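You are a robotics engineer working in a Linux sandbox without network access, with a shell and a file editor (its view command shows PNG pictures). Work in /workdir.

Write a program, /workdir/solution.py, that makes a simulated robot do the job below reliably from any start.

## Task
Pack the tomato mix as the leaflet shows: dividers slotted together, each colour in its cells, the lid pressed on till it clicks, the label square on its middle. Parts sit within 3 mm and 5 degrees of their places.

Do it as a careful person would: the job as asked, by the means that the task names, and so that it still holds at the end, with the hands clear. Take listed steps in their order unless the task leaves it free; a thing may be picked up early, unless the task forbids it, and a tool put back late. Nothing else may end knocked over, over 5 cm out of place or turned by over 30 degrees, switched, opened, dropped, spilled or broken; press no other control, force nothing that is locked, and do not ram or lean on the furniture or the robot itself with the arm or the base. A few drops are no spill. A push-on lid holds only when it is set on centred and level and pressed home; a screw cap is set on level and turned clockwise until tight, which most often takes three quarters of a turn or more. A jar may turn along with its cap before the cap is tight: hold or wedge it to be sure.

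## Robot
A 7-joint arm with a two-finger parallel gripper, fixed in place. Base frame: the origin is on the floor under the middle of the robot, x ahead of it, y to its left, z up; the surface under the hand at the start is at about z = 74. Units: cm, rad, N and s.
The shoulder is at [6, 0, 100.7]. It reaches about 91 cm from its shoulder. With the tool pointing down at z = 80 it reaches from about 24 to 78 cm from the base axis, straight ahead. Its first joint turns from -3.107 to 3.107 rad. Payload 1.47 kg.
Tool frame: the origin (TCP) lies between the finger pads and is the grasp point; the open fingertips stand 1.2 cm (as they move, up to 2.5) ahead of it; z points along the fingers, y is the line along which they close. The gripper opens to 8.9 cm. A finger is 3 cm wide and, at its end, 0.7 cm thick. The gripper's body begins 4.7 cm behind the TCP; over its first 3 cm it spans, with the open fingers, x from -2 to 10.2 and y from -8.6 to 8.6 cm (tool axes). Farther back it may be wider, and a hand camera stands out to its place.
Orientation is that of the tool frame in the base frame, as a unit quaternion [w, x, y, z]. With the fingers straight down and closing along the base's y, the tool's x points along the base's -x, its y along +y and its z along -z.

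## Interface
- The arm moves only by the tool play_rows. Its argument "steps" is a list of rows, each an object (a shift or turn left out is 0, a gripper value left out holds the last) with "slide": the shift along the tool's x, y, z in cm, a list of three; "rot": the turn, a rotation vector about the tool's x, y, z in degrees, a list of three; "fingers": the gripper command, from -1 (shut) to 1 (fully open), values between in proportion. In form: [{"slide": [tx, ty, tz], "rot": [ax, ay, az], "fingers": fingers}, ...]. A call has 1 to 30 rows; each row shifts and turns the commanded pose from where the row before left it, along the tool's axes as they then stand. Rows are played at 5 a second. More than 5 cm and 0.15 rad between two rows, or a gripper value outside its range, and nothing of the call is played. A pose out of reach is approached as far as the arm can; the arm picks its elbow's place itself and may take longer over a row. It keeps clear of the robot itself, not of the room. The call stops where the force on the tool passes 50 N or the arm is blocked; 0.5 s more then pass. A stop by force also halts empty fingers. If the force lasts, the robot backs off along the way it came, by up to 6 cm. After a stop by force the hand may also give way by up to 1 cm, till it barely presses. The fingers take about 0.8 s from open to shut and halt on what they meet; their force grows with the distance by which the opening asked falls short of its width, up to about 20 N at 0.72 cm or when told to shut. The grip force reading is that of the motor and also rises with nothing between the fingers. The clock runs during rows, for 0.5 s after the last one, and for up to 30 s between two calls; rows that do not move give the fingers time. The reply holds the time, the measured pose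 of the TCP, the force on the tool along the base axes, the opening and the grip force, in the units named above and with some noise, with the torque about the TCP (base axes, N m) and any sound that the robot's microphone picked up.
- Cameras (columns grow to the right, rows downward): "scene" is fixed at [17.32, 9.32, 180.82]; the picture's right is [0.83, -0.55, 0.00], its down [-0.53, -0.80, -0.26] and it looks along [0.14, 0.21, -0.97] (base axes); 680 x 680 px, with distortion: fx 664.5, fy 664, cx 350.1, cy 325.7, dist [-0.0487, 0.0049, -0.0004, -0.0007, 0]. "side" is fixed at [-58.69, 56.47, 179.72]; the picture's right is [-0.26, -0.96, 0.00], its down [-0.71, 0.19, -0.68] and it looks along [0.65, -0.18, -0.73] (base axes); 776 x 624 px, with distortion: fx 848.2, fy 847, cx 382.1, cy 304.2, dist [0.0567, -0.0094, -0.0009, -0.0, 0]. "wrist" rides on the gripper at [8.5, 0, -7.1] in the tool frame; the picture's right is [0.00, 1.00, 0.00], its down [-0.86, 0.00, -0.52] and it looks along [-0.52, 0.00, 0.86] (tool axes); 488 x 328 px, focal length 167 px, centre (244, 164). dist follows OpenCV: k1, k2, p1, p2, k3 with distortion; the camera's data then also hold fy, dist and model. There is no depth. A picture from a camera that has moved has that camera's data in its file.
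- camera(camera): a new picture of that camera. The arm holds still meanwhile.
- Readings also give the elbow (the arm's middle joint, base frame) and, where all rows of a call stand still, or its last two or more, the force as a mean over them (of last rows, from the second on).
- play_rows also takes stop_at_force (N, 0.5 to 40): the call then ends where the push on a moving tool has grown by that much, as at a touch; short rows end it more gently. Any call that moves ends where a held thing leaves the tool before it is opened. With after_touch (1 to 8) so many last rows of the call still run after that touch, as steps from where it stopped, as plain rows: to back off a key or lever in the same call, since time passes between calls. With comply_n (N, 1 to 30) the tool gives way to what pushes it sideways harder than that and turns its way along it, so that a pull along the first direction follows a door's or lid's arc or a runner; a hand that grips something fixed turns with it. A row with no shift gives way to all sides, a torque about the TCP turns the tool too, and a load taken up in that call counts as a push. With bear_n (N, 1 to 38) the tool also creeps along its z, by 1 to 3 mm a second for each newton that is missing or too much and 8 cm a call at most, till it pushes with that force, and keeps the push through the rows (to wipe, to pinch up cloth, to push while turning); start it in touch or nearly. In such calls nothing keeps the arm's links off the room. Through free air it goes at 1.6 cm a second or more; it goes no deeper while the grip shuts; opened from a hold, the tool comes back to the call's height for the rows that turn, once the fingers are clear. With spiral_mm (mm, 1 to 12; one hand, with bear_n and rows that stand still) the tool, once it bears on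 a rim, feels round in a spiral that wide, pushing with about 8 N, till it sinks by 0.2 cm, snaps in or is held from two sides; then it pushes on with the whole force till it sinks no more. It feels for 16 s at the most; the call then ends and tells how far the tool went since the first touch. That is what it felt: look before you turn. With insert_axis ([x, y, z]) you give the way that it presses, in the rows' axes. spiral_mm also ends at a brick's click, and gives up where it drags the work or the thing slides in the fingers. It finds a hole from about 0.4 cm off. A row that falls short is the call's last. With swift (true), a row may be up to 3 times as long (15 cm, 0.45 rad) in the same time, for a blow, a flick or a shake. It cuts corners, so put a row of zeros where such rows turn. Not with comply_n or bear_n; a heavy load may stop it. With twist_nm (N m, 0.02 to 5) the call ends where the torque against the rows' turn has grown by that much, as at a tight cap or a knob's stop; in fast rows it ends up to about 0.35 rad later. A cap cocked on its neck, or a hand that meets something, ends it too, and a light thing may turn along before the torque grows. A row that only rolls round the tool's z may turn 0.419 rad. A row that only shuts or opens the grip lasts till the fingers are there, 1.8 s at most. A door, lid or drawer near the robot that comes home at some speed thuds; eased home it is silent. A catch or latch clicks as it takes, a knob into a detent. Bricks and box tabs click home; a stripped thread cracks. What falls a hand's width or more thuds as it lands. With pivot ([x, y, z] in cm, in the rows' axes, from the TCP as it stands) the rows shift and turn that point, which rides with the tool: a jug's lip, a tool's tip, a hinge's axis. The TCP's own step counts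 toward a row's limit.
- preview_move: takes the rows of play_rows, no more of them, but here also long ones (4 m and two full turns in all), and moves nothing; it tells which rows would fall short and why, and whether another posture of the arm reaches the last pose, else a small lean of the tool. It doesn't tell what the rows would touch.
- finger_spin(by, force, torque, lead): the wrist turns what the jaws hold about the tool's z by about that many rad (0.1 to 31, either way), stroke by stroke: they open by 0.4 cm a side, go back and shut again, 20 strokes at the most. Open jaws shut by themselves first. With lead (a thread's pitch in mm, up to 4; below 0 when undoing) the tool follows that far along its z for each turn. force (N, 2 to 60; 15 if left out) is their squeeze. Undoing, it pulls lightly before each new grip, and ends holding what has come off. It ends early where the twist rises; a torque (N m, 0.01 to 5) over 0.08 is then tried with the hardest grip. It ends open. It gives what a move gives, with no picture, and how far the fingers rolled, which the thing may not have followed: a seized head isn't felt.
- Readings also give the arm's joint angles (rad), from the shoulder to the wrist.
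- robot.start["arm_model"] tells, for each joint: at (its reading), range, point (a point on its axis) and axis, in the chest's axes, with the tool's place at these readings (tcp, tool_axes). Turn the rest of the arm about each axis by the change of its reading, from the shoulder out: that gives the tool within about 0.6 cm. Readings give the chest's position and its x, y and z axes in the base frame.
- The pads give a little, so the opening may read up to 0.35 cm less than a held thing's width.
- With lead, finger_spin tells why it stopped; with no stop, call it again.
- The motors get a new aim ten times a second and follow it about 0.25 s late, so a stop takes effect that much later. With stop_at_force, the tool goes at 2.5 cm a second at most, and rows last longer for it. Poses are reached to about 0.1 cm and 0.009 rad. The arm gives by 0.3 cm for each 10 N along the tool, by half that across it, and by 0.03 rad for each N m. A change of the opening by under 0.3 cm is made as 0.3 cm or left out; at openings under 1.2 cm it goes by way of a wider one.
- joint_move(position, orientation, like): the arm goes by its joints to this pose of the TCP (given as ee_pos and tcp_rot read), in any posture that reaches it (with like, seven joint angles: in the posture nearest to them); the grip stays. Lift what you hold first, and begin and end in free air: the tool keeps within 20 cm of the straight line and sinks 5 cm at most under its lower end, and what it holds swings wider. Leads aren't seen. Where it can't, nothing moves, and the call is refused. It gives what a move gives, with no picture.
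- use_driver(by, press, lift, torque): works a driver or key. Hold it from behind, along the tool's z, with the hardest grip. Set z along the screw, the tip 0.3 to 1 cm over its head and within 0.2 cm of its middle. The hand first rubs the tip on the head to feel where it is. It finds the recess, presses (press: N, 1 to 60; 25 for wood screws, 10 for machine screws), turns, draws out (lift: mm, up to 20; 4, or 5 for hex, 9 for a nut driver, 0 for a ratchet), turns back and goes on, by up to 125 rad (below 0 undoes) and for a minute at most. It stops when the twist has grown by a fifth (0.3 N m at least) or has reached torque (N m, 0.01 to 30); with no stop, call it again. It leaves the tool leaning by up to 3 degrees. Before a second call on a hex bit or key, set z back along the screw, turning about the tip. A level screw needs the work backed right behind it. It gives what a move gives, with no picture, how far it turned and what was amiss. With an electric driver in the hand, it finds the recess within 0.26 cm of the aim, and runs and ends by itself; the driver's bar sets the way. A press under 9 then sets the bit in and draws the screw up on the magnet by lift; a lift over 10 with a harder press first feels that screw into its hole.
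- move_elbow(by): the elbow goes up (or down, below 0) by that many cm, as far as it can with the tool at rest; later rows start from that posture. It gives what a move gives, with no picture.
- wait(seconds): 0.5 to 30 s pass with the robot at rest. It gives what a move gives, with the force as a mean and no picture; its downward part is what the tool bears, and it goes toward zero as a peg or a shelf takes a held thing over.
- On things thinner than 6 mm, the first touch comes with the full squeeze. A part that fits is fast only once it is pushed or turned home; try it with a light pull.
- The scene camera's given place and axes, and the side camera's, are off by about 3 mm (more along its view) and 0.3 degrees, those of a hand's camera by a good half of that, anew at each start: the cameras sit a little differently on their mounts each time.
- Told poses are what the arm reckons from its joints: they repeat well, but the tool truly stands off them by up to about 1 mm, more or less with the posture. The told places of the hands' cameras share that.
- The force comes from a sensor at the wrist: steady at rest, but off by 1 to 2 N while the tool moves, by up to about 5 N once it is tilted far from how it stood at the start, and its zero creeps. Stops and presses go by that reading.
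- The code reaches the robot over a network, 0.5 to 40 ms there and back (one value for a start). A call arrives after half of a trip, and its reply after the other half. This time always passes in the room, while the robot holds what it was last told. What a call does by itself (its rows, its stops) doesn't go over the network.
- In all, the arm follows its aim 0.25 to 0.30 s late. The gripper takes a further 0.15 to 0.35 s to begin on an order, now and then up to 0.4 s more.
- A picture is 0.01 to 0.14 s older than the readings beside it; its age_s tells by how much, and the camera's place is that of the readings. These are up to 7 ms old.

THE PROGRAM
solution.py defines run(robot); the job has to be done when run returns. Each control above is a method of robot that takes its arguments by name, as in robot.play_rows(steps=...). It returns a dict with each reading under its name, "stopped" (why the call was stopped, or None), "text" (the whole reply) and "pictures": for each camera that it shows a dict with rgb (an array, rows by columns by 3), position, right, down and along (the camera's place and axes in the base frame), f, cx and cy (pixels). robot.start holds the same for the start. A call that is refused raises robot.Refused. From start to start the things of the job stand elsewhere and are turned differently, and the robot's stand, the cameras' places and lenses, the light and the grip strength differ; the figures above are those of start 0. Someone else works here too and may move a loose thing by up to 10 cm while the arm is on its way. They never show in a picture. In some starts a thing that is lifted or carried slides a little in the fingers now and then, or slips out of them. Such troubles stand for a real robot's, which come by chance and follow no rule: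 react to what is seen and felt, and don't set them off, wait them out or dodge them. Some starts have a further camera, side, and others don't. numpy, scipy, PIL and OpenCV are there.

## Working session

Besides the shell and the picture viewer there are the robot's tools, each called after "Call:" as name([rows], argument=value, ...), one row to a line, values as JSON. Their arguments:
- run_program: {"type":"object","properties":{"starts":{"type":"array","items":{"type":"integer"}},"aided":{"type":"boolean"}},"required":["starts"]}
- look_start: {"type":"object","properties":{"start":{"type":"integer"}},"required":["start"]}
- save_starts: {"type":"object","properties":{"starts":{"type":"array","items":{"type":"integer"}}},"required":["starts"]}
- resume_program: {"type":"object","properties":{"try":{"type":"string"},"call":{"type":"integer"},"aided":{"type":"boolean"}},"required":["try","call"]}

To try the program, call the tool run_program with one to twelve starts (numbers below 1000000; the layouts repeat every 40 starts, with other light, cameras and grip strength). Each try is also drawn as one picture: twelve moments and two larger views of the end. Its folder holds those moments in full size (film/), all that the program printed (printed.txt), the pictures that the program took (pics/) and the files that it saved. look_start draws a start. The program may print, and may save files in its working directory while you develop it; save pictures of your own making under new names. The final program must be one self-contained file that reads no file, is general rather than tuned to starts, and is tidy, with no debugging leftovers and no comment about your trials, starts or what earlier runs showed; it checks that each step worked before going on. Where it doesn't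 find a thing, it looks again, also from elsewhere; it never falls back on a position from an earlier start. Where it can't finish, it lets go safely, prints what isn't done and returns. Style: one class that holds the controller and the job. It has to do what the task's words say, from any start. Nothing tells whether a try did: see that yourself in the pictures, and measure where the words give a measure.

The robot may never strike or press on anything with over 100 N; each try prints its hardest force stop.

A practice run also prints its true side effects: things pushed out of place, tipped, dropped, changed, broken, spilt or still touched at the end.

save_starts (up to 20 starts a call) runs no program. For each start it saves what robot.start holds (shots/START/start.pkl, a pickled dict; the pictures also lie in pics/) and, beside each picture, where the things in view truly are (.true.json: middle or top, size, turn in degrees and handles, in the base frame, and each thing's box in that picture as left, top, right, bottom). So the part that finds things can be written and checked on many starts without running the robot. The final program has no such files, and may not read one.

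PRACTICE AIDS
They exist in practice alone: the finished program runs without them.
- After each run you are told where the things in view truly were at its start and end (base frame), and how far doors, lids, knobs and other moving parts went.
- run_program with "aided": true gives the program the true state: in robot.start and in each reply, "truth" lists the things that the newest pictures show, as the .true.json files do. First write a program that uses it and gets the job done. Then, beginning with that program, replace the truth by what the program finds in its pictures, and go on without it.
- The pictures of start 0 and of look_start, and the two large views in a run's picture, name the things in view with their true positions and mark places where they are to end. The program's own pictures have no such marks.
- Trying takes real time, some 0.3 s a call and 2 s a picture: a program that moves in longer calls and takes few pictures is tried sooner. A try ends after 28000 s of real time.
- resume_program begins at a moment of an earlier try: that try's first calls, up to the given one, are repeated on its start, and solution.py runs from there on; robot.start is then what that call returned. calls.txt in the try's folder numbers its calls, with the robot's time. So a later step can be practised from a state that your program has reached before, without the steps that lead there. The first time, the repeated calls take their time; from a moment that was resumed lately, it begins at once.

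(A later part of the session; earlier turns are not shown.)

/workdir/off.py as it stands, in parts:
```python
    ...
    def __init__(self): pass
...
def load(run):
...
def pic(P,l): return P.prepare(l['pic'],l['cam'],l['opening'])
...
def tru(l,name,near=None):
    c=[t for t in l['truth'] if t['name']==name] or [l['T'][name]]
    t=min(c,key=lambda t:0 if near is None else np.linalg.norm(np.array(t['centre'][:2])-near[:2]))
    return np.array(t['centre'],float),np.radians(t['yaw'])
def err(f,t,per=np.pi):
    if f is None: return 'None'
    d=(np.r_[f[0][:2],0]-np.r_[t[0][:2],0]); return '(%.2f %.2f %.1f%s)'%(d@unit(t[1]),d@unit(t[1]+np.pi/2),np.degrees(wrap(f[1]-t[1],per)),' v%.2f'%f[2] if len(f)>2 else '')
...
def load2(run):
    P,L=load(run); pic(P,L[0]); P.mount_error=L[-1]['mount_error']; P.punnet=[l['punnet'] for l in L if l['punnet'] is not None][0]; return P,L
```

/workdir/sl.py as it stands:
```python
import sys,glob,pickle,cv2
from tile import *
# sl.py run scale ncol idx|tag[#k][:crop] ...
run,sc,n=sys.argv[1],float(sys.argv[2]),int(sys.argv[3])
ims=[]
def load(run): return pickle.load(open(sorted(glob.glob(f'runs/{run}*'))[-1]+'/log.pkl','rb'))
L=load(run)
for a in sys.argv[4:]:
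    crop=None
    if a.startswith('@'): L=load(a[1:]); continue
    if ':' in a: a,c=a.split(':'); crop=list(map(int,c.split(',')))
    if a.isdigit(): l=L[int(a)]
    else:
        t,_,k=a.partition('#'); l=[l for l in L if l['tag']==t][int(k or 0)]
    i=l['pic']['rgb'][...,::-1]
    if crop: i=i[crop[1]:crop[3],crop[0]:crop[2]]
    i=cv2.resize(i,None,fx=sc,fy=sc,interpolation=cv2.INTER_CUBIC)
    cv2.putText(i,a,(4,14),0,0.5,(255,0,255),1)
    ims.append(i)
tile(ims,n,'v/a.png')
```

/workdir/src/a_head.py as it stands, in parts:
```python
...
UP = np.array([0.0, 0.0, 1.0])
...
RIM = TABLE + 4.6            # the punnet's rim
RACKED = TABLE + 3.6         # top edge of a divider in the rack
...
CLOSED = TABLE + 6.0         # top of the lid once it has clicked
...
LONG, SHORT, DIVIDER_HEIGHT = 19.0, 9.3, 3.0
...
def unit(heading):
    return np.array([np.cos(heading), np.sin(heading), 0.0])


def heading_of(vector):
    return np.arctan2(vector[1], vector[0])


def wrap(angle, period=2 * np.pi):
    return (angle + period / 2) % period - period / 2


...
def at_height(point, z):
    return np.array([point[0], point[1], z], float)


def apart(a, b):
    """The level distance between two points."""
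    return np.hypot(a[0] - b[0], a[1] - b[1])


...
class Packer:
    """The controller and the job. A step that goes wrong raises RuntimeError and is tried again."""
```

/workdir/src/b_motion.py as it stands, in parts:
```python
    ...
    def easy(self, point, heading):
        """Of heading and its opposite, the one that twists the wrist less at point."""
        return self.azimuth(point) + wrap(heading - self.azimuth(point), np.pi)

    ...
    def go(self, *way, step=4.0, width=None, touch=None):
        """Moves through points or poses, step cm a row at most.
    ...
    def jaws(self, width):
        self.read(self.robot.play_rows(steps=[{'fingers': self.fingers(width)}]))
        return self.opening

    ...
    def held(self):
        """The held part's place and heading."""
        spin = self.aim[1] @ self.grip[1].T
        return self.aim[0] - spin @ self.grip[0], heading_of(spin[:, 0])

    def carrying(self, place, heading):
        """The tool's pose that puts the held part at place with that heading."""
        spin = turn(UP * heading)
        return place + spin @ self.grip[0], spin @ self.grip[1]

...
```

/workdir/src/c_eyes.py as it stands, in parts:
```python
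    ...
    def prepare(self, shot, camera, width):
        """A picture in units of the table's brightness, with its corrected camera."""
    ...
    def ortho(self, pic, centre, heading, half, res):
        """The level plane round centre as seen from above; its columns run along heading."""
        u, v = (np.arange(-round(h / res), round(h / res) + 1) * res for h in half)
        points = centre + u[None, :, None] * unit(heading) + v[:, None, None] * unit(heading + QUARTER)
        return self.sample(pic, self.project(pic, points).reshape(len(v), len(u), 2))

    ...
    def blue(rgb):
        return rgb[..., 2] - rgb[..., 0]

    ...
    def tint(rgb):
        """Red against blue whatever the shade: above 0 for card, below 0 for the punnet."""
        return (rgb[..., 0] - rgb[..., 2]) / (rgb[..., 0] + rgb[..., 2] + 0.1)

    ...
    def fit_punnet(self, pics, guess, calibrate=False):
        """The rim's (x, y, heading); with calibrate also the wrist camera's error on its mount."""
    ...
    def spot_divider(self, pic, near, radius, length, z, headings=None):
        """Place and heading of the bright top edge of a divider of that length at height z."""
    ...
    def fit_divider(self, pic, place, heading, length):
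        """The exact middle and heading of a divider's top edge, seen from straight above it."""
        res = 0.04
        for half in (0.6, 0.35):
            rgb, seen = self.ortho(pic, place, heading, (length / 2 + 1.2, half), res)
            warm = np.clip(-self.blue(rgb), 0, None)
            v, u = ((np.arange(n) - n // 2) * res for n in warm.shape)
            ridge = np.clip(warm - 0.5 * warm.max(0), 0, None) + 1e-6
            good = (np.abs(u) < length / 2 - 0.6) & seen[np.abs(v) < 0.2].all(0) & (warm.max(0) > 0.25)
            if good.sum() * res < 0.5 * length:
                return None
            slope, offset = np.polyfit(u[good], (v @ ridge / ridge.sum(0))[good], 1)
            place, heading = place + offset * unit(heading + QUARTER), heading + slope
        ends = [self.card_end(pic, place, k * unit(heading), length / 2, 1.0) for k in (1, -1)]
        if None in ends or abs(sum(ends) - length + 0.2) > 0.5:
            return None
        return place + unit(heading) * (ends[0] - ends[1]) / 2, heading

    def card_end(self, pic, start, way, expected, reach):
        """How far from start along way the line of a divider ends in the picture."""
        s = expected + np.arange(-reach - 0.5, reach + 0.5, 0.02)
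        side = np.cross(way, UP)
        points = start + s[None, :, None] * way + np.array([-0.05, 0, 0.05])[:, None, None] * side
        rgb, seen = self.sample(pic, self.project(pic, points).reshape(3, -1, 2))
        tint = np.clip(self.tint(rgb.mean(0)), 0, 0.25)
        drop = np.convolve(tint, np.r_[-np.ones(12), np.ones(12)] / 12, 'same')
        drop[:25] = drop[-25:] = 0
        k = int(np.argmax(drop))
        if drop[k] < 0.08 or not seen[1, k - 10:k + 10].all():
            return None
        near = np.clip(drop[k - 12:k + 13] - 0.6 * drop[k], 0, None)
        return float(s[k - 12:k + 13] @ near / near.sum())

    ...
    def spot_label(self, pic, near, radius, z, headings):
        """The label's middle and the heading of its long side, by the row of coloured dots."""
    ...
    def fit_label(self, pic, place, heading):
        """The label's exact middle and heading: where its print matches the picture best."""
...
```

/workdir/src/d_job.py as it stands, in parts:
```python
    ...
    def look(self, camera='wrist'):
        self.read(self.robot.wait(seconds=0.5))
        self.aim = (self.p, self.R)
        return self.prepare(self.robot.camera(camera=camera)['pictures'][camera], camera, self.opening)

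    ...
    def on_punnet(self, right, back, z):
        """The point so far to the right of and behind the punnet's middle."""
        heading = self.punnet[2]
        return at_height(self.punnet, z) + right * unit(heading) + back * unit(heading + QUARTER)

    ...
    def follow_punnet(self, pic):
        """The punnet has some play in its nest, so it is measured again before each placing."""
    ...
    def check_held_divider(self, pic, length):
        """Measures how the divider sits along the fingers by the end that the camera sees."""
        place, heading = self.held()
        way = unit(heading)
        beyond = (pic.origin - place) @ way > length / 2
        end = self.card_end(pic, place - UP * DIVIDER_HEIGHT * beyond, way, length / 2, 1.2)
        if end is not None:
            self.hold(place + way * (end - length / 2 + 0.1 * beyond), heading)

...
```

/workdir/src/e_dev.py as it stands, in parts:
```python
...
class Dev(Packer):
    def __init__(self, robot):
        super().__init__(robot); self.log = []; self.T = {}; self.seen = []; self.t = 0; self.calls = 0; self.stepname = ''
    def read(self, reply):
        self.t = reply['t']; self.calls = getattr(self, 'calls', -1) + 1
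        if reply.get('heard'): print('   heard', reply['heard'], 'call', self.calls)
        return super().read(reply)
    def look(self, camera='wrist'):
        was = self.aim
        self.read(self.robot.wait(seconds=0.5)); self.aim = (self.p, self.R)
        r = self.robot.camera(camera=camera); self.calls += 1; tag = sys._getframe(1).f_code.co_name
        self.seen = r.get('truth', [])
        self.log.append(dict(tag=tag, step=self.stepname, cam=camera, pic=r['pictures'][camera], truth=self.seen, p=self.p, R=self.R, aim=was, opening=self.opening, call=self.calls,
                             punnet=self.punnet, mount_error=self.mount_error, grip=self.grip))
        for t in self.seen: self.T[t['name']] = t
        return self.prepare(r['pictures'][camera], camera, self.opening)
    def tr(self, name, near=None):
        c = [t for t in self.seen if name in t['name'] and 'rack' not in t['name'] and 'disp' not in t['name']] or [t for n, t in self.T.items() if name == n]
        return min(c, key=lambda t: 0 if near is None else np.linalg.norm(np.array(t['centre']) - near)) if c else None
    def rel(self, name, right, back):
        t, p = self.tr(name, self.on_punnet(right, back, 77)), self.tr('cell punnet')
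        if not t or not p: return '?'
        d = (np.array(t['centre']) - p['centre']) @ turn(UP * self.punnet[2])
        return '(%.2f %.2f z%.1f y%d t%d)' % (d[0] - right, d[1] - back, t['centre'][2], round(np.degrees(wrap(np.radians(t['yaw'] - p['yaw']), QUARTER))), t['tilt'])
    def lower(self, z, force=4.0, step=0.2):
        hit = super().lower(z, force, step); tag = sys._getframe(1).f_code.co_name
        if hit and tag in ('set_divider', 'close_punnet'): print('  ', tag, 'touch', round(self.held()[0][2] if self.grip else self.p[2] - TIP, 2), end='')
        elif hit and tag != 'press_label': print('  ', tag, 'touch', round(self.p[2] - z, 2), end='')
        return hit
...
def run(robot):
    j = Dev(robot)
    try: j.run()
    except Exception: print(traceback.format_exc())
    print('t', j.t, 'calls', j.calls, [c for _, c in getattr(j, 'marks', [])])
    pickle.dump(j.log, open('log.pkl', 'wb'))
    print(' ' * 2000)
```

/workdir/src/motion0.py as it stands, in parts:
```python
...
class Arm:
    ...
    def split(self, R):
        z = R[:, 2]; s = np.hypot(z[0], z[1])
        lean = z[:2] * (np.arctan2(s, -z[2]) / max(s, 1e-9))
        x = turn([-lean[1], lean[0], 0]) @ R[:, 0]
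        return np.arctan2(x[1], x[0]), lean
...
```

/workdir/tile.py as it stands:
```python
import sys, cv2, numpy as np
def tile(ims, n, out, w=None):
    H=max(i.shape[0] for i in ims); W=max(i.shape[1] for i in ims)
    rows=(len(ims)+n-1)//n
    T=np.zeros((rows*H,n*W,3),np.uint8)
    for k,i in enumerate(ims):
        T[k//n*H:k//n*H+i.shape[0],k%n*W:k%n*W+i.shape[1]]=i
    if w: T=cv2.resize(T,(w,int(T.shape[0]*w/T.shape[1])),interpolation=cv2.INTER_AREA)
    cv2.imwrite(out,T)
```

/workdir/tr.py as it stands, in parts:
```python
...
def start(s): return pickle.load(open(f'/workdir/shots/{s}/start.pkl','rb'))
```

```bash
cd /workdir; cat > out.sh <<'E'
for d in $(ls -d /workdir/runs/${1:-$(ls /workdir/runs | tail -1 | cut -c1-3)}*); do echo "## $(basename $d)"; grep -v '^ *$' $d/printed.txt | sed 's/set_divider touch/T/g; s/close_punnet touch/T/g; s/held corr/c/g; s/ tilt 0//g; s/ z76.6 y[-0-9]* t[0-9]*//g; s/ z76.5 y0 t0//; s/  */ /g' | cut -c1-300; done
E
sh out.sh
```

```text
## 025_start0
long divider: it is nowhere to be seen
 MISHAP at call 87 log 28 [ 9.8 42. 108.7] [ 0.5 -0.8 0.7 2.4 0.8 1.1 -0.6]
long divider: it is nowhere to be seen
 MISHAP at call 132 log 42 [ 9.8 41.9 108.8] [ 0.7 -0.7 0.6 2.4 0.6 1. -0.5]
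long divider: it is nowhere to be seen
 MISHAP at call 174 log 55 [ 9.6 41.6 108.9] [ 1.1 -0.6 0.3 2.4 0.3 0.8 -0.2]
long divider: it is nowhere to be seen
 MISHAP at call 216 log 68 [ 9.8 42. 108.3] [ 0.6 -0.7 0.6 2.4 0.6 1. -0.5]
Not done: long divider, short divider 1, short divider 2, short divider 3, red tomato in column 1, green tomato in column 1, yellow tomato in column 2, orange tomato in column 2, green tomato in column 3, red tomato in column 3, orange tomato in column 4, yellow tomato in column 4, lid, label, press
t 304.1 calls 218 [19]
## 025_start3
 c 0.12 err [0.06 0.01 0.02] T 77.96 => (-0.10 -0.00)
 c -0.14 err [-0.15 -0. -0.07] tilt 1 T 78.99 T 77.97 => (-0.10 0.07)
 c -0.35 err [-0.15 -0. -0.05] T 78.95 T 77.96 => (-0.00 0.10)
 c -0.15 err [-0.1 -0.06 -0.06] T 78.98 T 77.95 => (-0.00 0.11)
 (-0.10 -0.01) (0.01 0.02) (0.11 -0.01) (0.10 -0.10) (0.01 0.01) (-0.11 0.11) (-0.09 0.02) (-0.20 0.09)
 lid r 61 lean 0 w 6.8 True c 0.00 err [ 0.16 -0.01 0.11] c 0.00 err [ 0.17 0. -0.02] T 78.03 heard snap call 275
 label skew 0 pitch 20 [ 0.8 0.4 -0. 2.7 0.4 -1.2 -1.6] [ 0.04 -0.04 0.1 ] => label (0.00 0.00 z80.0 y0 t0) lid (0.00 0.00 z79.0 y0 t0)
The tomato mix is packed.
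t 430.6 calls 330 [19, 41, 65, 89, 113, 131, 149, 167, 185, 203, 221, 239, 257, 277, 314]
## 025_start31
 c 0.17 err [ 0.04 0.03 -0.08] T 77.96 => (-0.00 -0.14)
 c -0.20 err [-0.06 0.04 -0.07] T 79.03 T 78.01 => (-0.08 -0.03)
 c -0.17 err [-0.09 0.05 -0.06] T 79.04 T 78.0 => (0.00 0.00)
 c 0.00 err [0.08 0.09 0.03] T 79.03 T 78.0 => (0.08 0.03)
 (0.11 -0.08) (0.16 -0.05) (0.05 0.09) (0.09 -0.05) (0.06 -0.09) (0.09 0.06)orange tomato in column 4: the fingers missed it
 MISHAP at call 226 log 37 [ 62.6 -19.3 78.2] [-0.6 0.7 0.3 1.7 -0.3 0.8 0.2]
orange tomato in column 4: the fingers missed it
 MISHAP at call 241 log 39 [ 62.5 -19.4 78.1] [-0.4 0.7 0.1 1.7 -0.1 0.8 0.1]
orange tomato in column 4: the fingers missed it
 MISHAP at call 256 log 41 [ 62.5 -19.4 78.1] [-0.4 0.7 0.1 1.7 -0.1 0.8 0.1]
orange tomato in column 4: the fingers missed it
 MISHAP at call 271 log 43 [ 62.6 -19.5 78.1] [-0.4 0.7 0.1 1.7 -0.1 0.8 0.1]
Not done: orange tomato in column 4, yellow tomato in column 4, lid, label, pressing the label
t 356.1 calls 273 [19, 38, 62, 86, 110, 128, 146, 164, 182, 200, 218]
## 025_start38
long divider: it is nowhere to be seen
 MISHAP at call 93 log 30 [58.4 23. 86. ] [ 0.2 0.5 0.2 1.7 -0.1 0.9 -1.4]
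long divider: it is nowhere to be seen
 MISHAP at call 154 log 49 [58.4 22.8 86. ] [ 0.2 0.5 0.2 1.8 -0.1 0.9 -1.4]
long divider: it is nowhere to be seen
 MISHAP at call 212 log 67 [58.6 22.7 85.9] [ 0.2 0.5 0.2 1.8 -0.1 0.9 -1.4]
long divider: it is nowhere to be seen
 MISHAP at call 276 log 87 [58.5 22.8 86. ] [ 0.5 0.5 -0.1 1.8 0.1 0.9 -1.5]
Not done: long divider, short divider 1, short divider 2, short divider 3, red tomato in column 1, green tomato in column 1, yellow tomato in column 2, orange tomato in column 2, green tomato in column 3, red tomato in column 3, orange tomato in column 4, yellow tomato in column 4, lid, label, press
t 354.7 calls 278 [19]
## 025_start7
 c -0.14 err [ 0.09 0.07 -0.01] T 77.97 => (-0.00 -0.10)
 c -0.24 err [-0.19 0.03 -0.01] T 78.97 T 77.94 => (-0.10 0.02)
 c -0.11 err [-0.17 0.08 0. ] T 78.96 T 77.97 => (0.00 0.00)
 c -0.16 err [-0.18 0.02 0.02] T 78.98 T 77.93 => (-0.00 -0.01)
 (0.07 -0.12) (0.20 0.19) (-0.00 0.00) (0.12 -0.18) (-0.10 -0.10) (-0.01 0.01) (-0.00 -0.01) (-0.11 -0.18)
 lid r 77 lean 38 w 7.6 False c 0.00 err [-0.21 -0.01 0.07] take_lid touch 1.02 lid r 50 lean 0 w 6.8 True c 0.00 err [-0.03 0.05 -0.02] c 0.00 err [ 0.08 0.08 -0.01] tilt 1 T 78.44 T 78.49 T 78.54 T 78.53 T 78.58 T 78.55 T 78.54lid: it does not click
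 MISHAP at call 362 log 63 [55.6 8.1 82.4] [-0.4 0.4 0.6 2.1 -0.3 0.8 -1.2]
lid: it is nowhere to be seen
 MISHAP at call 381 log 67 [ 36.5 29.1 108.7] [ 0.5 -0.6 0.2 2.4 0.2 0.8 -0.2]
lid: it is nowhere to be seen
 MISHAP at call 396 log 71 [ 36.4 29. 108.7] [ 0.5 -0.6 0.2 2.4 0.2 0.8 -0.2]
lid: it is nowhere to be seen
 MISHAP at call 411 log 75 [ 36.2 29.1 108.6] [ 0.5 -0.6 0.2 2.4 0.2 0.8 -0.2]
Not done: lid, label, pressing the label
t 545.2 calls 413 [19, 85, 109, 133, 162, 180, 198, 216, 234, 252, 270, 288, 306]
## 025_start8
 c -0.07 err [ 0.18 -0.01 -0.07] T 77.96 => (-0.07 -0.07)
 c 0.03 err [ 0.03 -0.06 -0.02] T 78.99 T 77.95 => (-0.08 0.03)
 c -0.05 err [ 0. -0.1 -0.09] T 78.96 T 77.95 => (0.00 0.00)
 c 0.00 err [-0.05 -0.01 -0.07] T 78.98 T 77.93 => (0.08 -0.06 z76.5 y0 t1)
 (0.21 -0.12) (0.04 0.03) (0.14 0.13) (0.06 0.07)green tomato in column 3: it slipped out of the fingers
 MISHAP at call 221 log 40 [26.7 44.9 83.6] [ 0.7 0.3 0.5 2.1 -0.2 0.8 0.1]
 (0.08 -0.07) (0.29 -0.00) (0.24 -0.04) (0.00 0.03)
 lid r 87 lean 45 w 6.8 False c 0.00 err [ 0.04 -0.05 0.24] tilt 1 take_lid touch 1.16 lid r 62 lean 0 w 6.8 True c 0.00 err [-0.01 -0.02 0.05] c 0.00 err [ 0.1 -0.01 0.02] T 78.06 heard snap call 332
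 label skew 0 pitch 20 [ 1.4 0.7 -0. 2. 0.5 -0.8 -1.8] [0.13 0.14 0.1 ]Not done: the label is on, but not square on the middle of the lid.
 => label (-0.07 0.07 z80.0 y0 t0) lid (0.00 0.00 z79.0 y0 t0)
The tomato mix is packed.
t 527.7 calls 387 [19, 58, 82, 106, 141, 159, 177, 195, 213, 246, 264, 282, 300, 334, 371]
```

```bash
cd /workdir; python3 sl.py 025_start0 1.3 3 6 @025_start38 6 @025_start31 36 38 @025_start7 61 62 @025_start8 59 60 $(python3 -c "
from off import *
print(len(load('025_start8')[1])-1)"); python3 - <<'E'
from off import *
for r in ('025_start0','025_start38'):
    P,L=load2(r); l=L[6]; p=pic(P,l); T=tru(l,'long divider'); e=at_height(l['p'],RACKED)
    s=P.spot_divider(p,e,1.5,LONG,RACKED); print(r,err(s,T),[P.card_end(p,at_height(T[0],RACKED),k*unit(T[1]),9.5,1.0) for k in (1,-1)], unit(T[1])@l['R'][:,0])
P,L=load2('025_start7')
for l in L[56:63]: print(l['tag'],l['p'],l['opening'],[(t['centre'],t['yaw'],t['tilt']) for t in l['truth'] if t['name'] in('domed lid','cell punnet')])
E
```

```text
025_start0 (0.23 0.07 1.0) [9.510892919976177, None] 0.9997076042520148
025_start38 (-0.69 -0.07 -0.5) [9.332780219902025, 9.553800185118677] -0.99995986938265
pack_tomato [57.96  0.35 83.84] 3.4 [([80.5, -17.4, 75.0], 91.0, 0), ([55.6, 7.5, 76.6], -90.0, 0)]
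tomato_is_in [52.29  0.48 85.01] 8.88 [([80.5, -17.4, 75.0], 91.0, 0), ([55.6, 7.5, 76.6], -90.0, 0)]
close_in [ 77.13 -16.58  91.73] 8.88 [([80.5, -17.4, 75.0], 91.0, 0)]
lift_lid [ 79.44 -16.4   80.5 ] 4.39 [([79.6, -17.4, 77.9], 95.0, 0)]
take_lid [55.32  7.52 91.6 ] 8.83 [([55.3, 7.4, 79.6], -174.0, 0), ([55.6, 7.5, 76.6], -90.0, 0)]
lift_lid [54.29  7.25 84.92] 5.04 [([54.3, 7.2, 82.6], -175.0, 0), ([55.6, 7.5, 76.6], -90.0, 0)]
close_punnet [55.41  7.57 84.03] 5.04 [([55.5, 7.5, 81.7], -90.0, 1), ([55.6, 7.5, 76.6], -90.0, 0)]
```

View /workdir/v/a.png

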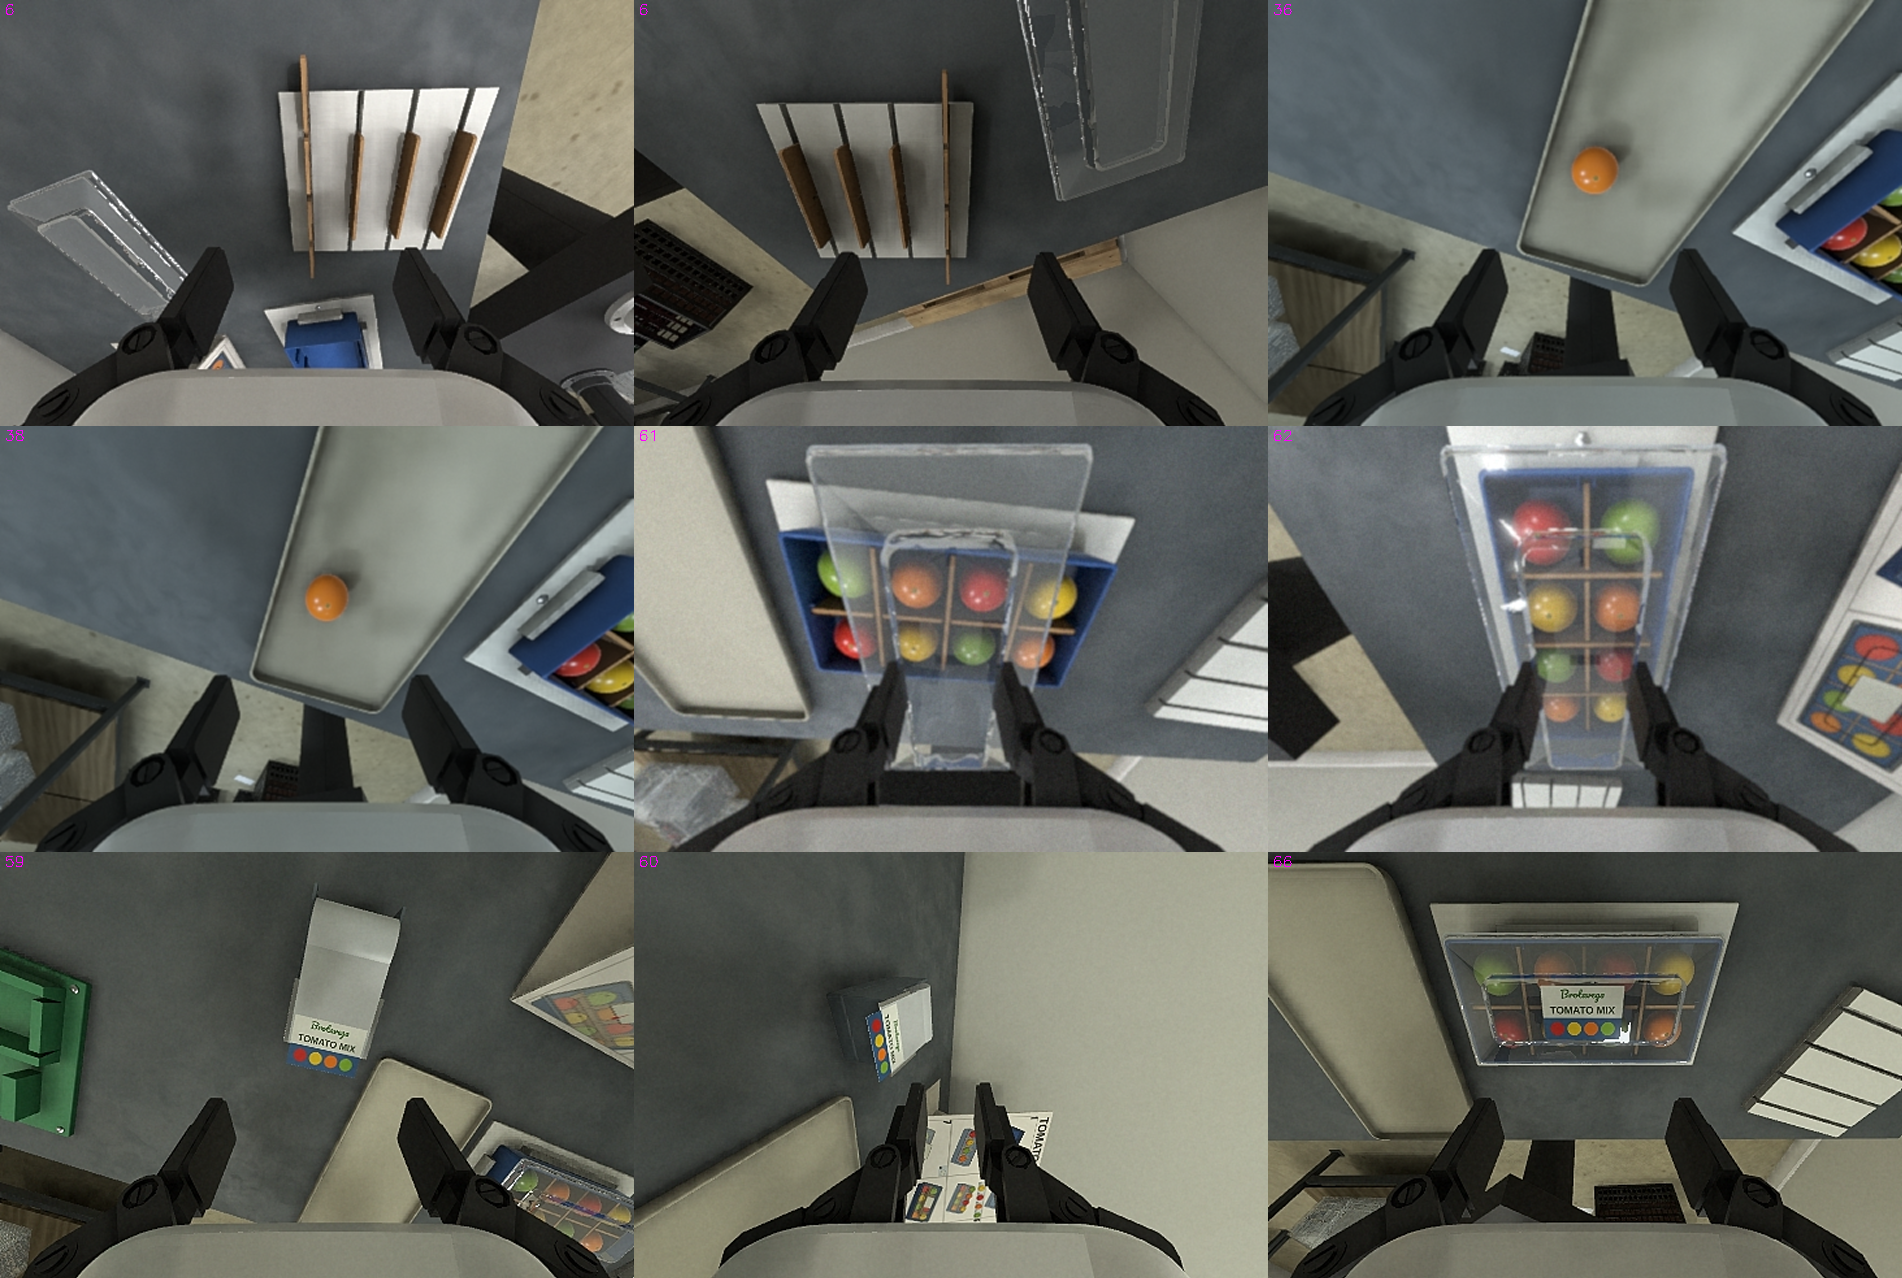

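```bash
cd /workdir; cat > t9.py <<'E'
from off import *
import os
for r in sorted(os.listdir('runs')):
    if r[:3] not in('024','025'): continue
    P,L=load2(r); print(r); n=0
    for l in L:
        if l['tag']!='close_in' or 'divider' not in l['step'] or n>4: continue
        n+=1
        p=pic(P,l); le=LONG if l['step'][0]=='l' else SHORT; e=at_height(l['p']+l['R'][:,0]*5*(le==SHORT)+l['R'][:,2]*7,RACKED); T=tru(l,'long divider' if le==LONG else 'short divider',e)
        if apart(T[0],e)>3: continue
        h=P.easy(T[0],T[1]) if 0 else heading_of(l['R'][:,0])+wrap(T[1]-heading_of(l['R'][:,0]),np.pi); c=at_height(T[0],RACKED)
        rgb,seen=P.ortho(p,c,h,(le/2-.6,.5),.04); w=np.clip(-P.blue(rgb),0,None).max(0); t=P.tint(rgb).max(0)
        s=P.spot_divider(p,e,1.5,le,RACKED)
        print('  ',le,err(s,(c,h)),err(s and P.fit_divider(p,*s,le),(c,h)),[None if x is None else round(x-le/2,2) for x in [P.card_end(p,c,k*unit(h),le/2,1.0) for k in (1,-1)]],np.percentile(w,[10,50,90]).round(2),np.percentile(t,[10,50]).round(2))
P,L=load2('025_start8'); l=L[-1]; p=pic(P,l); T=tru(l,'tomato label'); s=P.spot_label(p,T[0],4,CLOSED,P.punnet[2]+np.radians([-7,0,7])); print(err(P.fit_label(p,*s),T)); x,sh=P.fit_punnet([p],l['punnet']); print(err((x,x[2],sh),tru(l,'cell punnet')),err((l['punnet'],l['punnet'][2]),tru(l,'cell punnet')))
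E
python3 t9.py
```

```text
024_start5
   19.0 (-0.15 -0.06 -1.0) (-0.07 -0.00 0.0) [-0.01, 0.13] [0.47 0.62 0.93] [0.21 0.25]
   9.3 (0.09 0.11 0.0) (-0.10 0.08 0.0) [0.0, 0.19] [0.62 0.73 0.93] [0.22 0.23]
   9.3 (0.20 0.07 0.0) (-0.01 0.10 -0.0) [0.05, None] [0.56 0.73 0.99] [0.24 0.26]
   9.3 (0.15 0.10 0.0) (-0.08 0.11 -0.1) [0.02, 0.12] [0.64 0.74 1.01] [0.27 0.31]
   9.3 (0.19 -0.02 0.0) (0.09 -0.11 -0.3) [0.02, -0.11] [0.66 0.85 1.03] [0.34 0.37]
025_start0
   19.0 (0.25 0.01 -1.5) None [0.01, None] [0.4  0.56 0.75] [0.21 0.23]
   19.0 (0.11 0.12 1.0) None [0.01, None] [0.36 0.58 0.75] [0.18 0.24]
   19.0 (0.22 0.03 -1.5) None [0.04, None] [0.41 0.54 0.79] [0.21 0.23]
   19.0 (0.17 0.07 1.0) None [0.02, None] [0.33 0.39 0.72] [0.17 0.22]
025_start3
   19.0 (0.67 0.12 -0.5) None [0.05, -0.17] [0.53 0.65 0.79] [0.21 0.29]
   19.0 (0.47 0.12 -0.5) None [0.08, None] [0.57 0.64 0.77] [0.17 0.27]
   19.0 (0.71 0.06 -0.5) None [0.06, None] [0.46 0.59 0.76] [0.17 0.26]
   19.0 (0.57 -0.04 -0.5) None [0.07, None] [0.43 0.59 0.76] [0.18 0.28]
025_start31
   19.0 (0.13 0.10 -0.5) (-0.04 0.05 0.3) [0.04, 0.12] [0.37 0.47 0.7 ] [0.19 0.24]
   9.3 (0.23 -0.02 0.0) (0.10 0.03 0.2) [0.09, -0.11] [0.63 0.8  0.82] [0.25 0.27]
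   9.3 (0.21 -0.05 0.0) (0.04 0.00 0.2) [0.07, -0.0] [0.62 0.76 0.78] [0.25 0.27]
   9.3 (0.20 0.03 0.0) (0.07 0.07 0.1) [0.06, -0.06] [0.63 0.68 0.79] [0.25 0.26]
025_start38
   19.0 (0.67 0.12 -0.5) None [0.05, -0.17] [0.53 0.65 0.79] [0.21 0.29]
   19.0 (0.47 0.12 -0.5) None [0.08, None] [0.57 0.64 0.77] [0.17 0.27]
   19.0 (0.71 0.06 -0.5) None [0.06, None] [0.46 0.59 0.76] [0.17 0.26]
   19.0 (0.57 -0.04 -0.5) None [0.07, None] [0.43 0.59 0.76] [0.18 0.28]
025_start7
   19.0 (0.06 0.01 1.0) None [-0.02, None] [0.37 0.48 0.76] [0.18 0.22]
   19.0 (0.00 -0.04 1.0) None [-0.03, None] [0.35 0.49 0.76] [0.18 0.23]
   19.0 (0.15 0.04 1.0) None [0.09, None] [0.38 0.56 0.78] [0.19 0.23]
   19.0 (0.04 -0.05 1.0) None [-0.01, None] [0.34 0.47 0.76] [0.17 0.22]
025_start8
   19.0 (0.30 0.01 -1.0) None [0.04, None] [0.39 0.49 0.78] [0.19 0.34]
   19.0 (0.32 0.03 1.5) None [0.08, None] [0.44 0.59 0.78] [0.19 0.38]
   19.0 (0.29 0.02 -1.0) None [0.07, None] [0.47 0.56 0.79] [0.23 0.3 ]
   19.0 (0.28 0.05 1.5) None [0.05, None] [0.43 0.57 0.74] [0.19 0.41]
(0.08 0.11 0.6)
(0.12 -0.12 -0.3 v0.87) (0.04 -0.02 -0.2)
```

```bash
cd /workdir; python3 - <<'E'
s=open('src/c_eyes.py').read()
a=s.index("        ends = [self.card_end"); b=s.index("    def card_end")
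s=s[:a]+'''        way = unit(heading) * np.sign(unit(heading) @ pic.R[:, 0])
        end = self.card_end(pic, place, way, length / 2, 1.2)
        return None if end is None else (place + way * (end - length / 2), heading)

'''+s[b:]
s=s.replace("return float(s[k - 12:k + 13] @ near / near.sum())","return float(s[k - 12:k + 13] @ near / near.sum()) - 0.04")
s=s.replace("if good.sum() * res < 0.5 * length:","if good.sum() * res < 0.7 * length:")
open('src/c_eyes.py','w').write(s)
s=open('src/d_job.py').read()
s=s.replace("end - length / 2 + 0.1 * beyond","end - length / 2 + 0.14 * beyond")
open('src/d_job.py','w').write(s)
s=open('src/e_dev.py').read()
s=s.replace('''        super().__init__(robot); self.log = []; self.T = {}; self.seen = []; self.t = 0; self.calls = 0; self.stepname = ''
''','''        self.log = []; self.T = {}; self.seen = []; self.t = 0; self.stepname = ''
        if robot.start['t'] > 5:
            run, call = RESUME; L = pickle.load(open(f'/workdir/runs/{run}/log.pkl', 'rb')); here = robot.start
            super().__init__(SimpleNamespace(start=pickle.load(open(f'/workdir/shots/{run.split("start")[1]}/start.pkl', 'rb')))); self.robot = robot
            self.read(here); self.aim = (self.p, self.R); self.calls = call
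            for l in L[:2]: self.prepare(l['pic'], l['cam'], l['opening'])
            l = [l for l in L if l['call'] <= call + 1][-1]; self.punnet, self.mount_error, self.grip = l['punnet'], l['mount_error'], l['grip']; self.taken_at = l.get('taken_at')
            for k in L:
                if k['call'] <= call + 1:
                    for t in k['truth']: self.T[t['name']] = t
            self.log = L[:2]
        else: super().__init__(robot); self.calls = 0
''')
s=s.replace("grip=self.grip))","grip=self.grip, taken_at=self.taken_at))")
s=s.replace("    try: j.run()","    try: experiment(j) if robot.start['t'] > 5 else j.run()")
open('src/e_dev.py','w').write(s)
E
cat > mk.sh <<'E'
cd /workdir; cat src/a_head.py src/b_motion.py src/c_eyes.py src/d_job.py src/e_${1:-dev}.py > solution.py; [ "${1:-dev}" = dev ] && cat src/exp.py >> solution.py; python3 -m py_compile solution.py; wc -l solution.py
E
cat > src/exp.py <<'E'
RESUME = ('025_start7', 338)
def experiment(j):
    pic = j.look(); j.follow_punnet(pic)
    heading = j.easy(j.on_punnet(0, 0, 0), j.punnet[2])
    for right, back in ((0, 0), (0.1, 0), (-0.1, 0), (0, .1), (0, -.1), (0.2, 0), (-0.2, 0), (0, 0.2), (0, -0.2), (0.35, 0), (-.35, 0), (0, .35), (0,0)):
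        above = j.carrying(j.on_punnet(right, back, RIM + 0.5), heading)
        j.go(above, step=1.0); Packer.lower(j, j.aim[0][2] - 2, force=3.0)
        z = j.held()[0][2]; j.look(); t = j.tr('domed lid')
        print((right, back), 'z %.2f' % z, j.rel('domed lid', 0, 0), t['foot_top_z'], j.opening, j.tr('cell punnet')['centre'])
        j.go(above, step=1.0)
E
sh mk.sh; python3 - <<'E'
from off import *
P,L=load2('025_start7'); print([(l['tag'],l['call']) for l in L[58:64]])
E
sed -n 328,342p runs/025_start7/calls.txt
```

```text
1229 solution.py
[('close_in', 309), ('lift_lid', 316), ('take_lid', 324), ('lift_lid', 331), ('close_punnet', 334), ('wide_views', 371)]
328 434.9 s play_rows
329 436.2 s play_rows
330 437.2 s wait
331 437.2 s camera
332 440.2 s play_rows
333 441.2 s wait
334 441.2 s camera
335 442.2 s play_rows
336 443.7 s play_rows
337 444.9 s play_rows
338 445.6 s play_rows
339 446.3 s play_rows
340 447.9 s play_rows
341 449.0 s play_rows
342 449.7 s play_rows
```

```bash
cd /workdir; sed -i 's/338)/333)/' src/exp.py; sh mk.sh
```

```text
1229 solution.py
```

Call:
resume_program(try="025_start7", call=333, aided=true)

```text
start 7: the program ran to its end; ended at 511 s after 80 calls; force stops 0; side effects: mix lid is still touched; picture: runs/026_start7/film.png
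truly, at the start (base frame, cm): long divider middle [57.8, -25.3, 76.1], turned -96.0 degrees; short divider middle [45.9, -24.1, 76.1], turned -96.0 degrees; short divider middle [49.8, -24.5, 76.1], turned -96.0 degrees; short divider middle [53.8, -24.9, 76.1], turned -96.0 degrees; cocktail tomato middle [51.0, 26.4, 76.0], turned -179.0 degrees; cocktail tomato middle [64.5, 33.4, 76.0], turned -132.0 degrees; cocktail tomato middle [44.1, 33.1, 76.0], turned -85.0 degrees; cocktail tomato middle [57.8, 26.5, 76.0], turned -38.0 degrees; cocktail tomato middle [64.6, 26.6, 76.0], turned 9.0 degrees; cocktail tomato middle [50.9, 33.2, 76.0], turned 56.0 degrees; cocktail tomato middle [57.7, 33.3, 76.0], turned 103.0 degrees; cocktail tomato middle [44.2, 26.3, 76.0], turned 150.0 degrees; tomato label middle [47.0, 52.0, 81.0], turned -118.0 degrees; domed lid middle [80.5, -17.4, 75.0], turned 91.0 degrees; cell punnet middle [55.5, 7.5, 76.6], turned -90.0 degrees; divider rack middle [51.8, -24.7, 74.7], turned -96.0 degrees
truly, at the end (base frame, cm): long divider middle [55.4, 7.6, 76.5], turned 90.0 degrees; short divider middle [55.4, 2.7, 76.5], turned 0.0 degrees; short divider middle [55.4, 12.4, 76.5], turned 0.0 degrees; short divider middle [55.4, 7.5, 76.5], turned 0.0 degrees; cocktail tomato middle [52.7, 14.6, 76.6], turned 147.0 degrees; cocktail tomato middle [57.6, 0.4, 76.6], turned -162.0 degrees; cocktail tomato middle [52.8, 5.2, 76.6], turned -126.0 degrees; cocktail tomato middle [57.5, 9.8, 76.6], turned -68.0 degrees; cocktail tomato middle [57.9, 14.6, 76.6], turned -14.0 degrees; cocktail tomato middle [52.9, 0.3, 76.6], turned 20.0 degrees; cocktail tomato middle [57.8, 5.1, 76.6], turned 74.0 degrees; cocktail tomato middle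 [52.9, 9.9, 76.6], turned 112.0 degrees; tomato label middle [47.0, 52.0, 81.0], turned -118.0 degrees; domed lid middle [55.6, 7.5, 80.1], turned -90.0 degrees; cell punnet middle [55.4, 7.5, 76.6], turned -90.0 degrees; pulp tray middle [54.3, 29.9, 74.7], turned -89.0 degrees
.5, 76.6]
(0, 0.2) z 78.58 (0.00 0.30 z79.7 y0 t0) [78.6, 80.7] 5.04 [55.6, 7.5, 76.6]
(0, -0.2) z 78.46 (-0.10 0.00 z79.6 y0 t0) [78.4, 80.7] 5.04 [55.4, 7.5, 76.6]
(0.35, 0) z 78.56 (0.30 0.30 z79.6 y0 t1) [78.5, 80.8] 5.04 [55.4, 7.5, 76.6]
(-0.35, 0) z 78.59 (-0.40 0.30 z79.7 y0 t0) [78.6, 80.7] 5.04 [55.4, 7.5, 76.6]
(0, 0.35) z 78.59 (-0.10 0.60 z79.6 y0 t0) [78.6, 80.7] 5.04 [55.4, 7.5, 76.6]
(0, 0) z 78.57 (0.00 0.30 z79.6 y0 t0) [78.6, 80.7] 5.04 [55.4, 7.5, 76.6]
t 510.9 calls 413 []
```

```bash
cd /workdir; sh out.sh
```

```text
## 026_start7
(0, 0) z 78.45 (-0.10 0.00 z79.5 y0 t0) [78.5, 80.6] 5.04 [55.6, 7.5, 76.6]
(0.1, 0) z 78.44 (0.10 -0.00 z79.5 y0 t0) [78.5, 80.6] 5.04 [55.6, 7.5, 76.6]
(-0.1, 0) z 78.48 (-0.10 0.00 z79.5 y0 t0) [78.4, 80.7] 5.04 [55.6, 7.5, 76.6]
(0, 0.1) z 78.58 (0.00 0.20 z79.7 y0 t0) [78.5, 80.8] 5.04 [55.6, 7.5, 76.6]
(0, -0.1) z 78.43 (0.00 0.00 z79.5 y0 t0) [78.4, 80.6] 5.04 [55.6, 7.5, 76.6]
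(0.2, 0) z 78.48 (0.20 -0.00 z79.5 y0 t1) [78.4, 80.7] 5.04 [55.6, 7.5, 76.6]
(-0.2, 0) z 78.60 (-0.20 0.10 z79.7 y0 t0) [78.6, 80.7] 5.04 [55.6, 7.5, 76.6]
(0, 0.2) z 78.58 (0.00 0.30 z79.7 y0 t0) [78.6, 80.7] 5.04 [55.6, 7.5, 76.6]
(0, -0.2) z 78.46 (-0.10 0.00 z79.6 y0 t0) [78.4, 80.7] 5.04 [55.4, 7.5, 76.6]
(0.35, 0) z 78.56 (0.30 0.30 z79.6 y0 t1) [78.5, 80.8] 5.04 [55.4, 7.5, 76.6]
(-0.35, 0) z 78.59 (-0.40 0.30 z79.7 y0 t0) [78.6, 80.7] 5.04 [55.4, 7.5, 76.6]
(0, 0.35) z 78.59 (-0.10 0.60 z79.6 y0 t0) [78.6, 80.7] 5.04 [55.4, 7.5, 76.6]
(0, 0) z 78.57 (0.00 0.30 z79.6 y0 t0) [78.6, 80.7] 5.04 [55.4, 7.5, 76.6]
t 510.9 calls 413 []
```

```bash
cd /workdir; python3 - <<'E'
from off import *
for r in ('024_start5','025_start3','025_start8','025_start7'):
    P,L=load2(r); print(r,[(l['tag'],l['opening'],round(l['p'][2],1)) for l in L if l['tag'] in('lift_lid','close_punnet')])
E
cat > src/exp.py <<'E'
RESUME = ('025_start7', 333)
def experiment(j):
    pic = j.look(); j.follow_punnet(pic)
    heading = j.easy(j.on_punnet(0, 0, 0), j.punnet[2])
    def st(tag):
        z = j.held()[0][2]; r = j.robot.wait(seconds=0.5); j.look(); t = j.tr('domed lid')
        print(tag, 'z %.2f' % z, j.rel('domed lid', 0, 0), t['foot_top_z'], j.opening, r['gripper_force'], r['ft_force'])
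    above = j.carrying(j.on_punnet(0, 0, RIM + 0.5), heading)
    j.go(above, step=1.0); st('above'); Packer.lower(j, j.aim[0][2] - 2, force=3.0); st('3N')
    Packer.lower(j, j.aim[0][2] - 2, force=6.0); st('6N')
    j.go(above, step=1.0); j.jaws(4.9); st('light'); Packer.lower(j, j.aim[0][2] - 2, force=3.0); st('3N')
    j.go(j.aim[0] - UP * 2, step=0.1, touch=22); st('22N')
E
sh mk.sh
```

```text
024_start5 [('lift_lid', 4.32, np.float64(80.4)), ('close_punnet', 4.32, np.float64(84.0))]
025_start3 []
025_start8 [('lift_lid', 4.32, np.float64(80.5)), ('lift_lid', 5.21, np.float64(85.0)), ('close_punnet', 5.21, np.float64(84.0))]
025_start7 [('lift_lid', 4.39, np.float64(80.5)), ('lift_lid', 5.04, np.float64(84.9)), ('close_punnet', 5.04, np.float64(84.0))]
1231 solution.py
```

Call:
resume_program(try="025_start7", call=333, aided=true)

```text
start 7: the program ran to its end; ended at 470 s after 30 calls; force stops 0; side effects: mix lid is still touched; picture: runs/027_start7/film.png
truly, at the start (base frame, cm): long divider middle [57.8, -25.3, 76.1], turned -96.0 degrees; short divider middle [45.9, -24.1, 76.1], turned -96.0 degrees; short divider middle [49.8, -24.5, 76.1], turned -96.0 degrees; short divider middle [53.8, -24.9, 76.1], turned -96.0 degrees; cocktail tomato middle [51.0, 26.4, 76.0], turned -179.0 degrees; cocktail tomato middle [64.5, 33.4, 76.0], turned -132.0 degrees; cocktail tomato middle [44.1, 33.1, 76.0], turned -85.0 degrees; cocktail tomato middle [57.8, 26.5, 76.0], turned -38.0 degrees; cocktail tomato middle [64.6, 26.6, 76.0], turned 9.0 degrees; cocktail tomato middle [50.9, 33.2, 76.0], turned 56.0 degrees; cocktail tomato middle [57.7, 33.3, 76.0], turned 103.0 degrees; cocktail tomato middle [44.2, 26.3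, 76.0], turned 150.0 degrees; tomato label middle [47.0, 52.0, 81.0], turned -118.0 degrees; domed lid middle [80.5, -17.4, 75.0], turned 91.0 degrees; cell punnet middle [55.5, 7.5, 76.6], turned -90.0 degrees; divider rack middle [51.8, -24.7, 74.7], turned -96.0 degrees
truly, at the end (base frame, cm): long divider middle [55.7, 7.6, 76.5], turned 90.0 degrees; short divider middle [55.7, 2.7, 76.5], turned 0.0 degrees; short divider middle [55.7, 12.4, 76.5], turned 0.0 degrees; short divider middle [55.7, 7.5, 76.5], turned 0.0 degrees; cocktail tomato middle [53.0, 14.6, 76.6], turned 147.0 degrees; cocktail tomato middle [57.8, 0.4, 76.6], turned -162.0 degrees; cocktail tomato middle [53.1, 5.2, 76.6], turned -126.0 degrees; cocktail tomato middle [57.8, 9.8, 76.6], turned -68.0 degrees; cocktail tomato middle [58.2, 14.6, 76.6], turned -14.0 degrees; cocktail tomato middle [53.2, 0.3, 76.6], turned 20.0 degrees; cocktail tomato middle [58.0, 5.1, 76.6], turned 74.0 degrees; cocktail tomato middle [53.2, 9.9, 76.6], turned 112.0 degrees; tomato label middle [47.0, 52.0, 81.0], turned -118.0 degrees; domed lid middle [55.7, 7.6, 79.5], turned -90.0 degrees; cell punnet middle [55.7, 7.5, 76.6], turned -90.0 degrees; pulp tray middle [54.3, 29.9, 74.7], turned -89.0 degrees
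above z 79.10 (-0.10 -0.10 z80.2 y0 t0) [79.1, 81.3] 5.04 27.5 [-0.3, -0.1, 0.4]
3N z 78.51 (-0.10 0.00 z79.6 y0 t0) [78.5, 80.7] 5.04 27.9 [-0.3, -0.2, 0.7]
6N z 78.43 (-0.10 0.00 z79.5 y0 t0) [78.5, 80.6] 5.04 27.8 [-0.2, 0.1, 1.8]
light z 79.10 (-0.00 -0.10 z79.5 y0 t1) [78.4, 80.6] 5.04 3.5 [-0.2, -0.3, 0.5]
3N z 79.01 (-0.00 -0.10 z79.5 y0 t0) [78.5, 80.6] 5.04 2.8 [-0.5, -0.2, 0.5]
22N z 78.20 (-0.10 0.00 z79.5 y0 t0) [78.4, 80.5] 5.04 3.5 [-0.8, 0.0, 5.3]
t 469.9 calls 357 []
```

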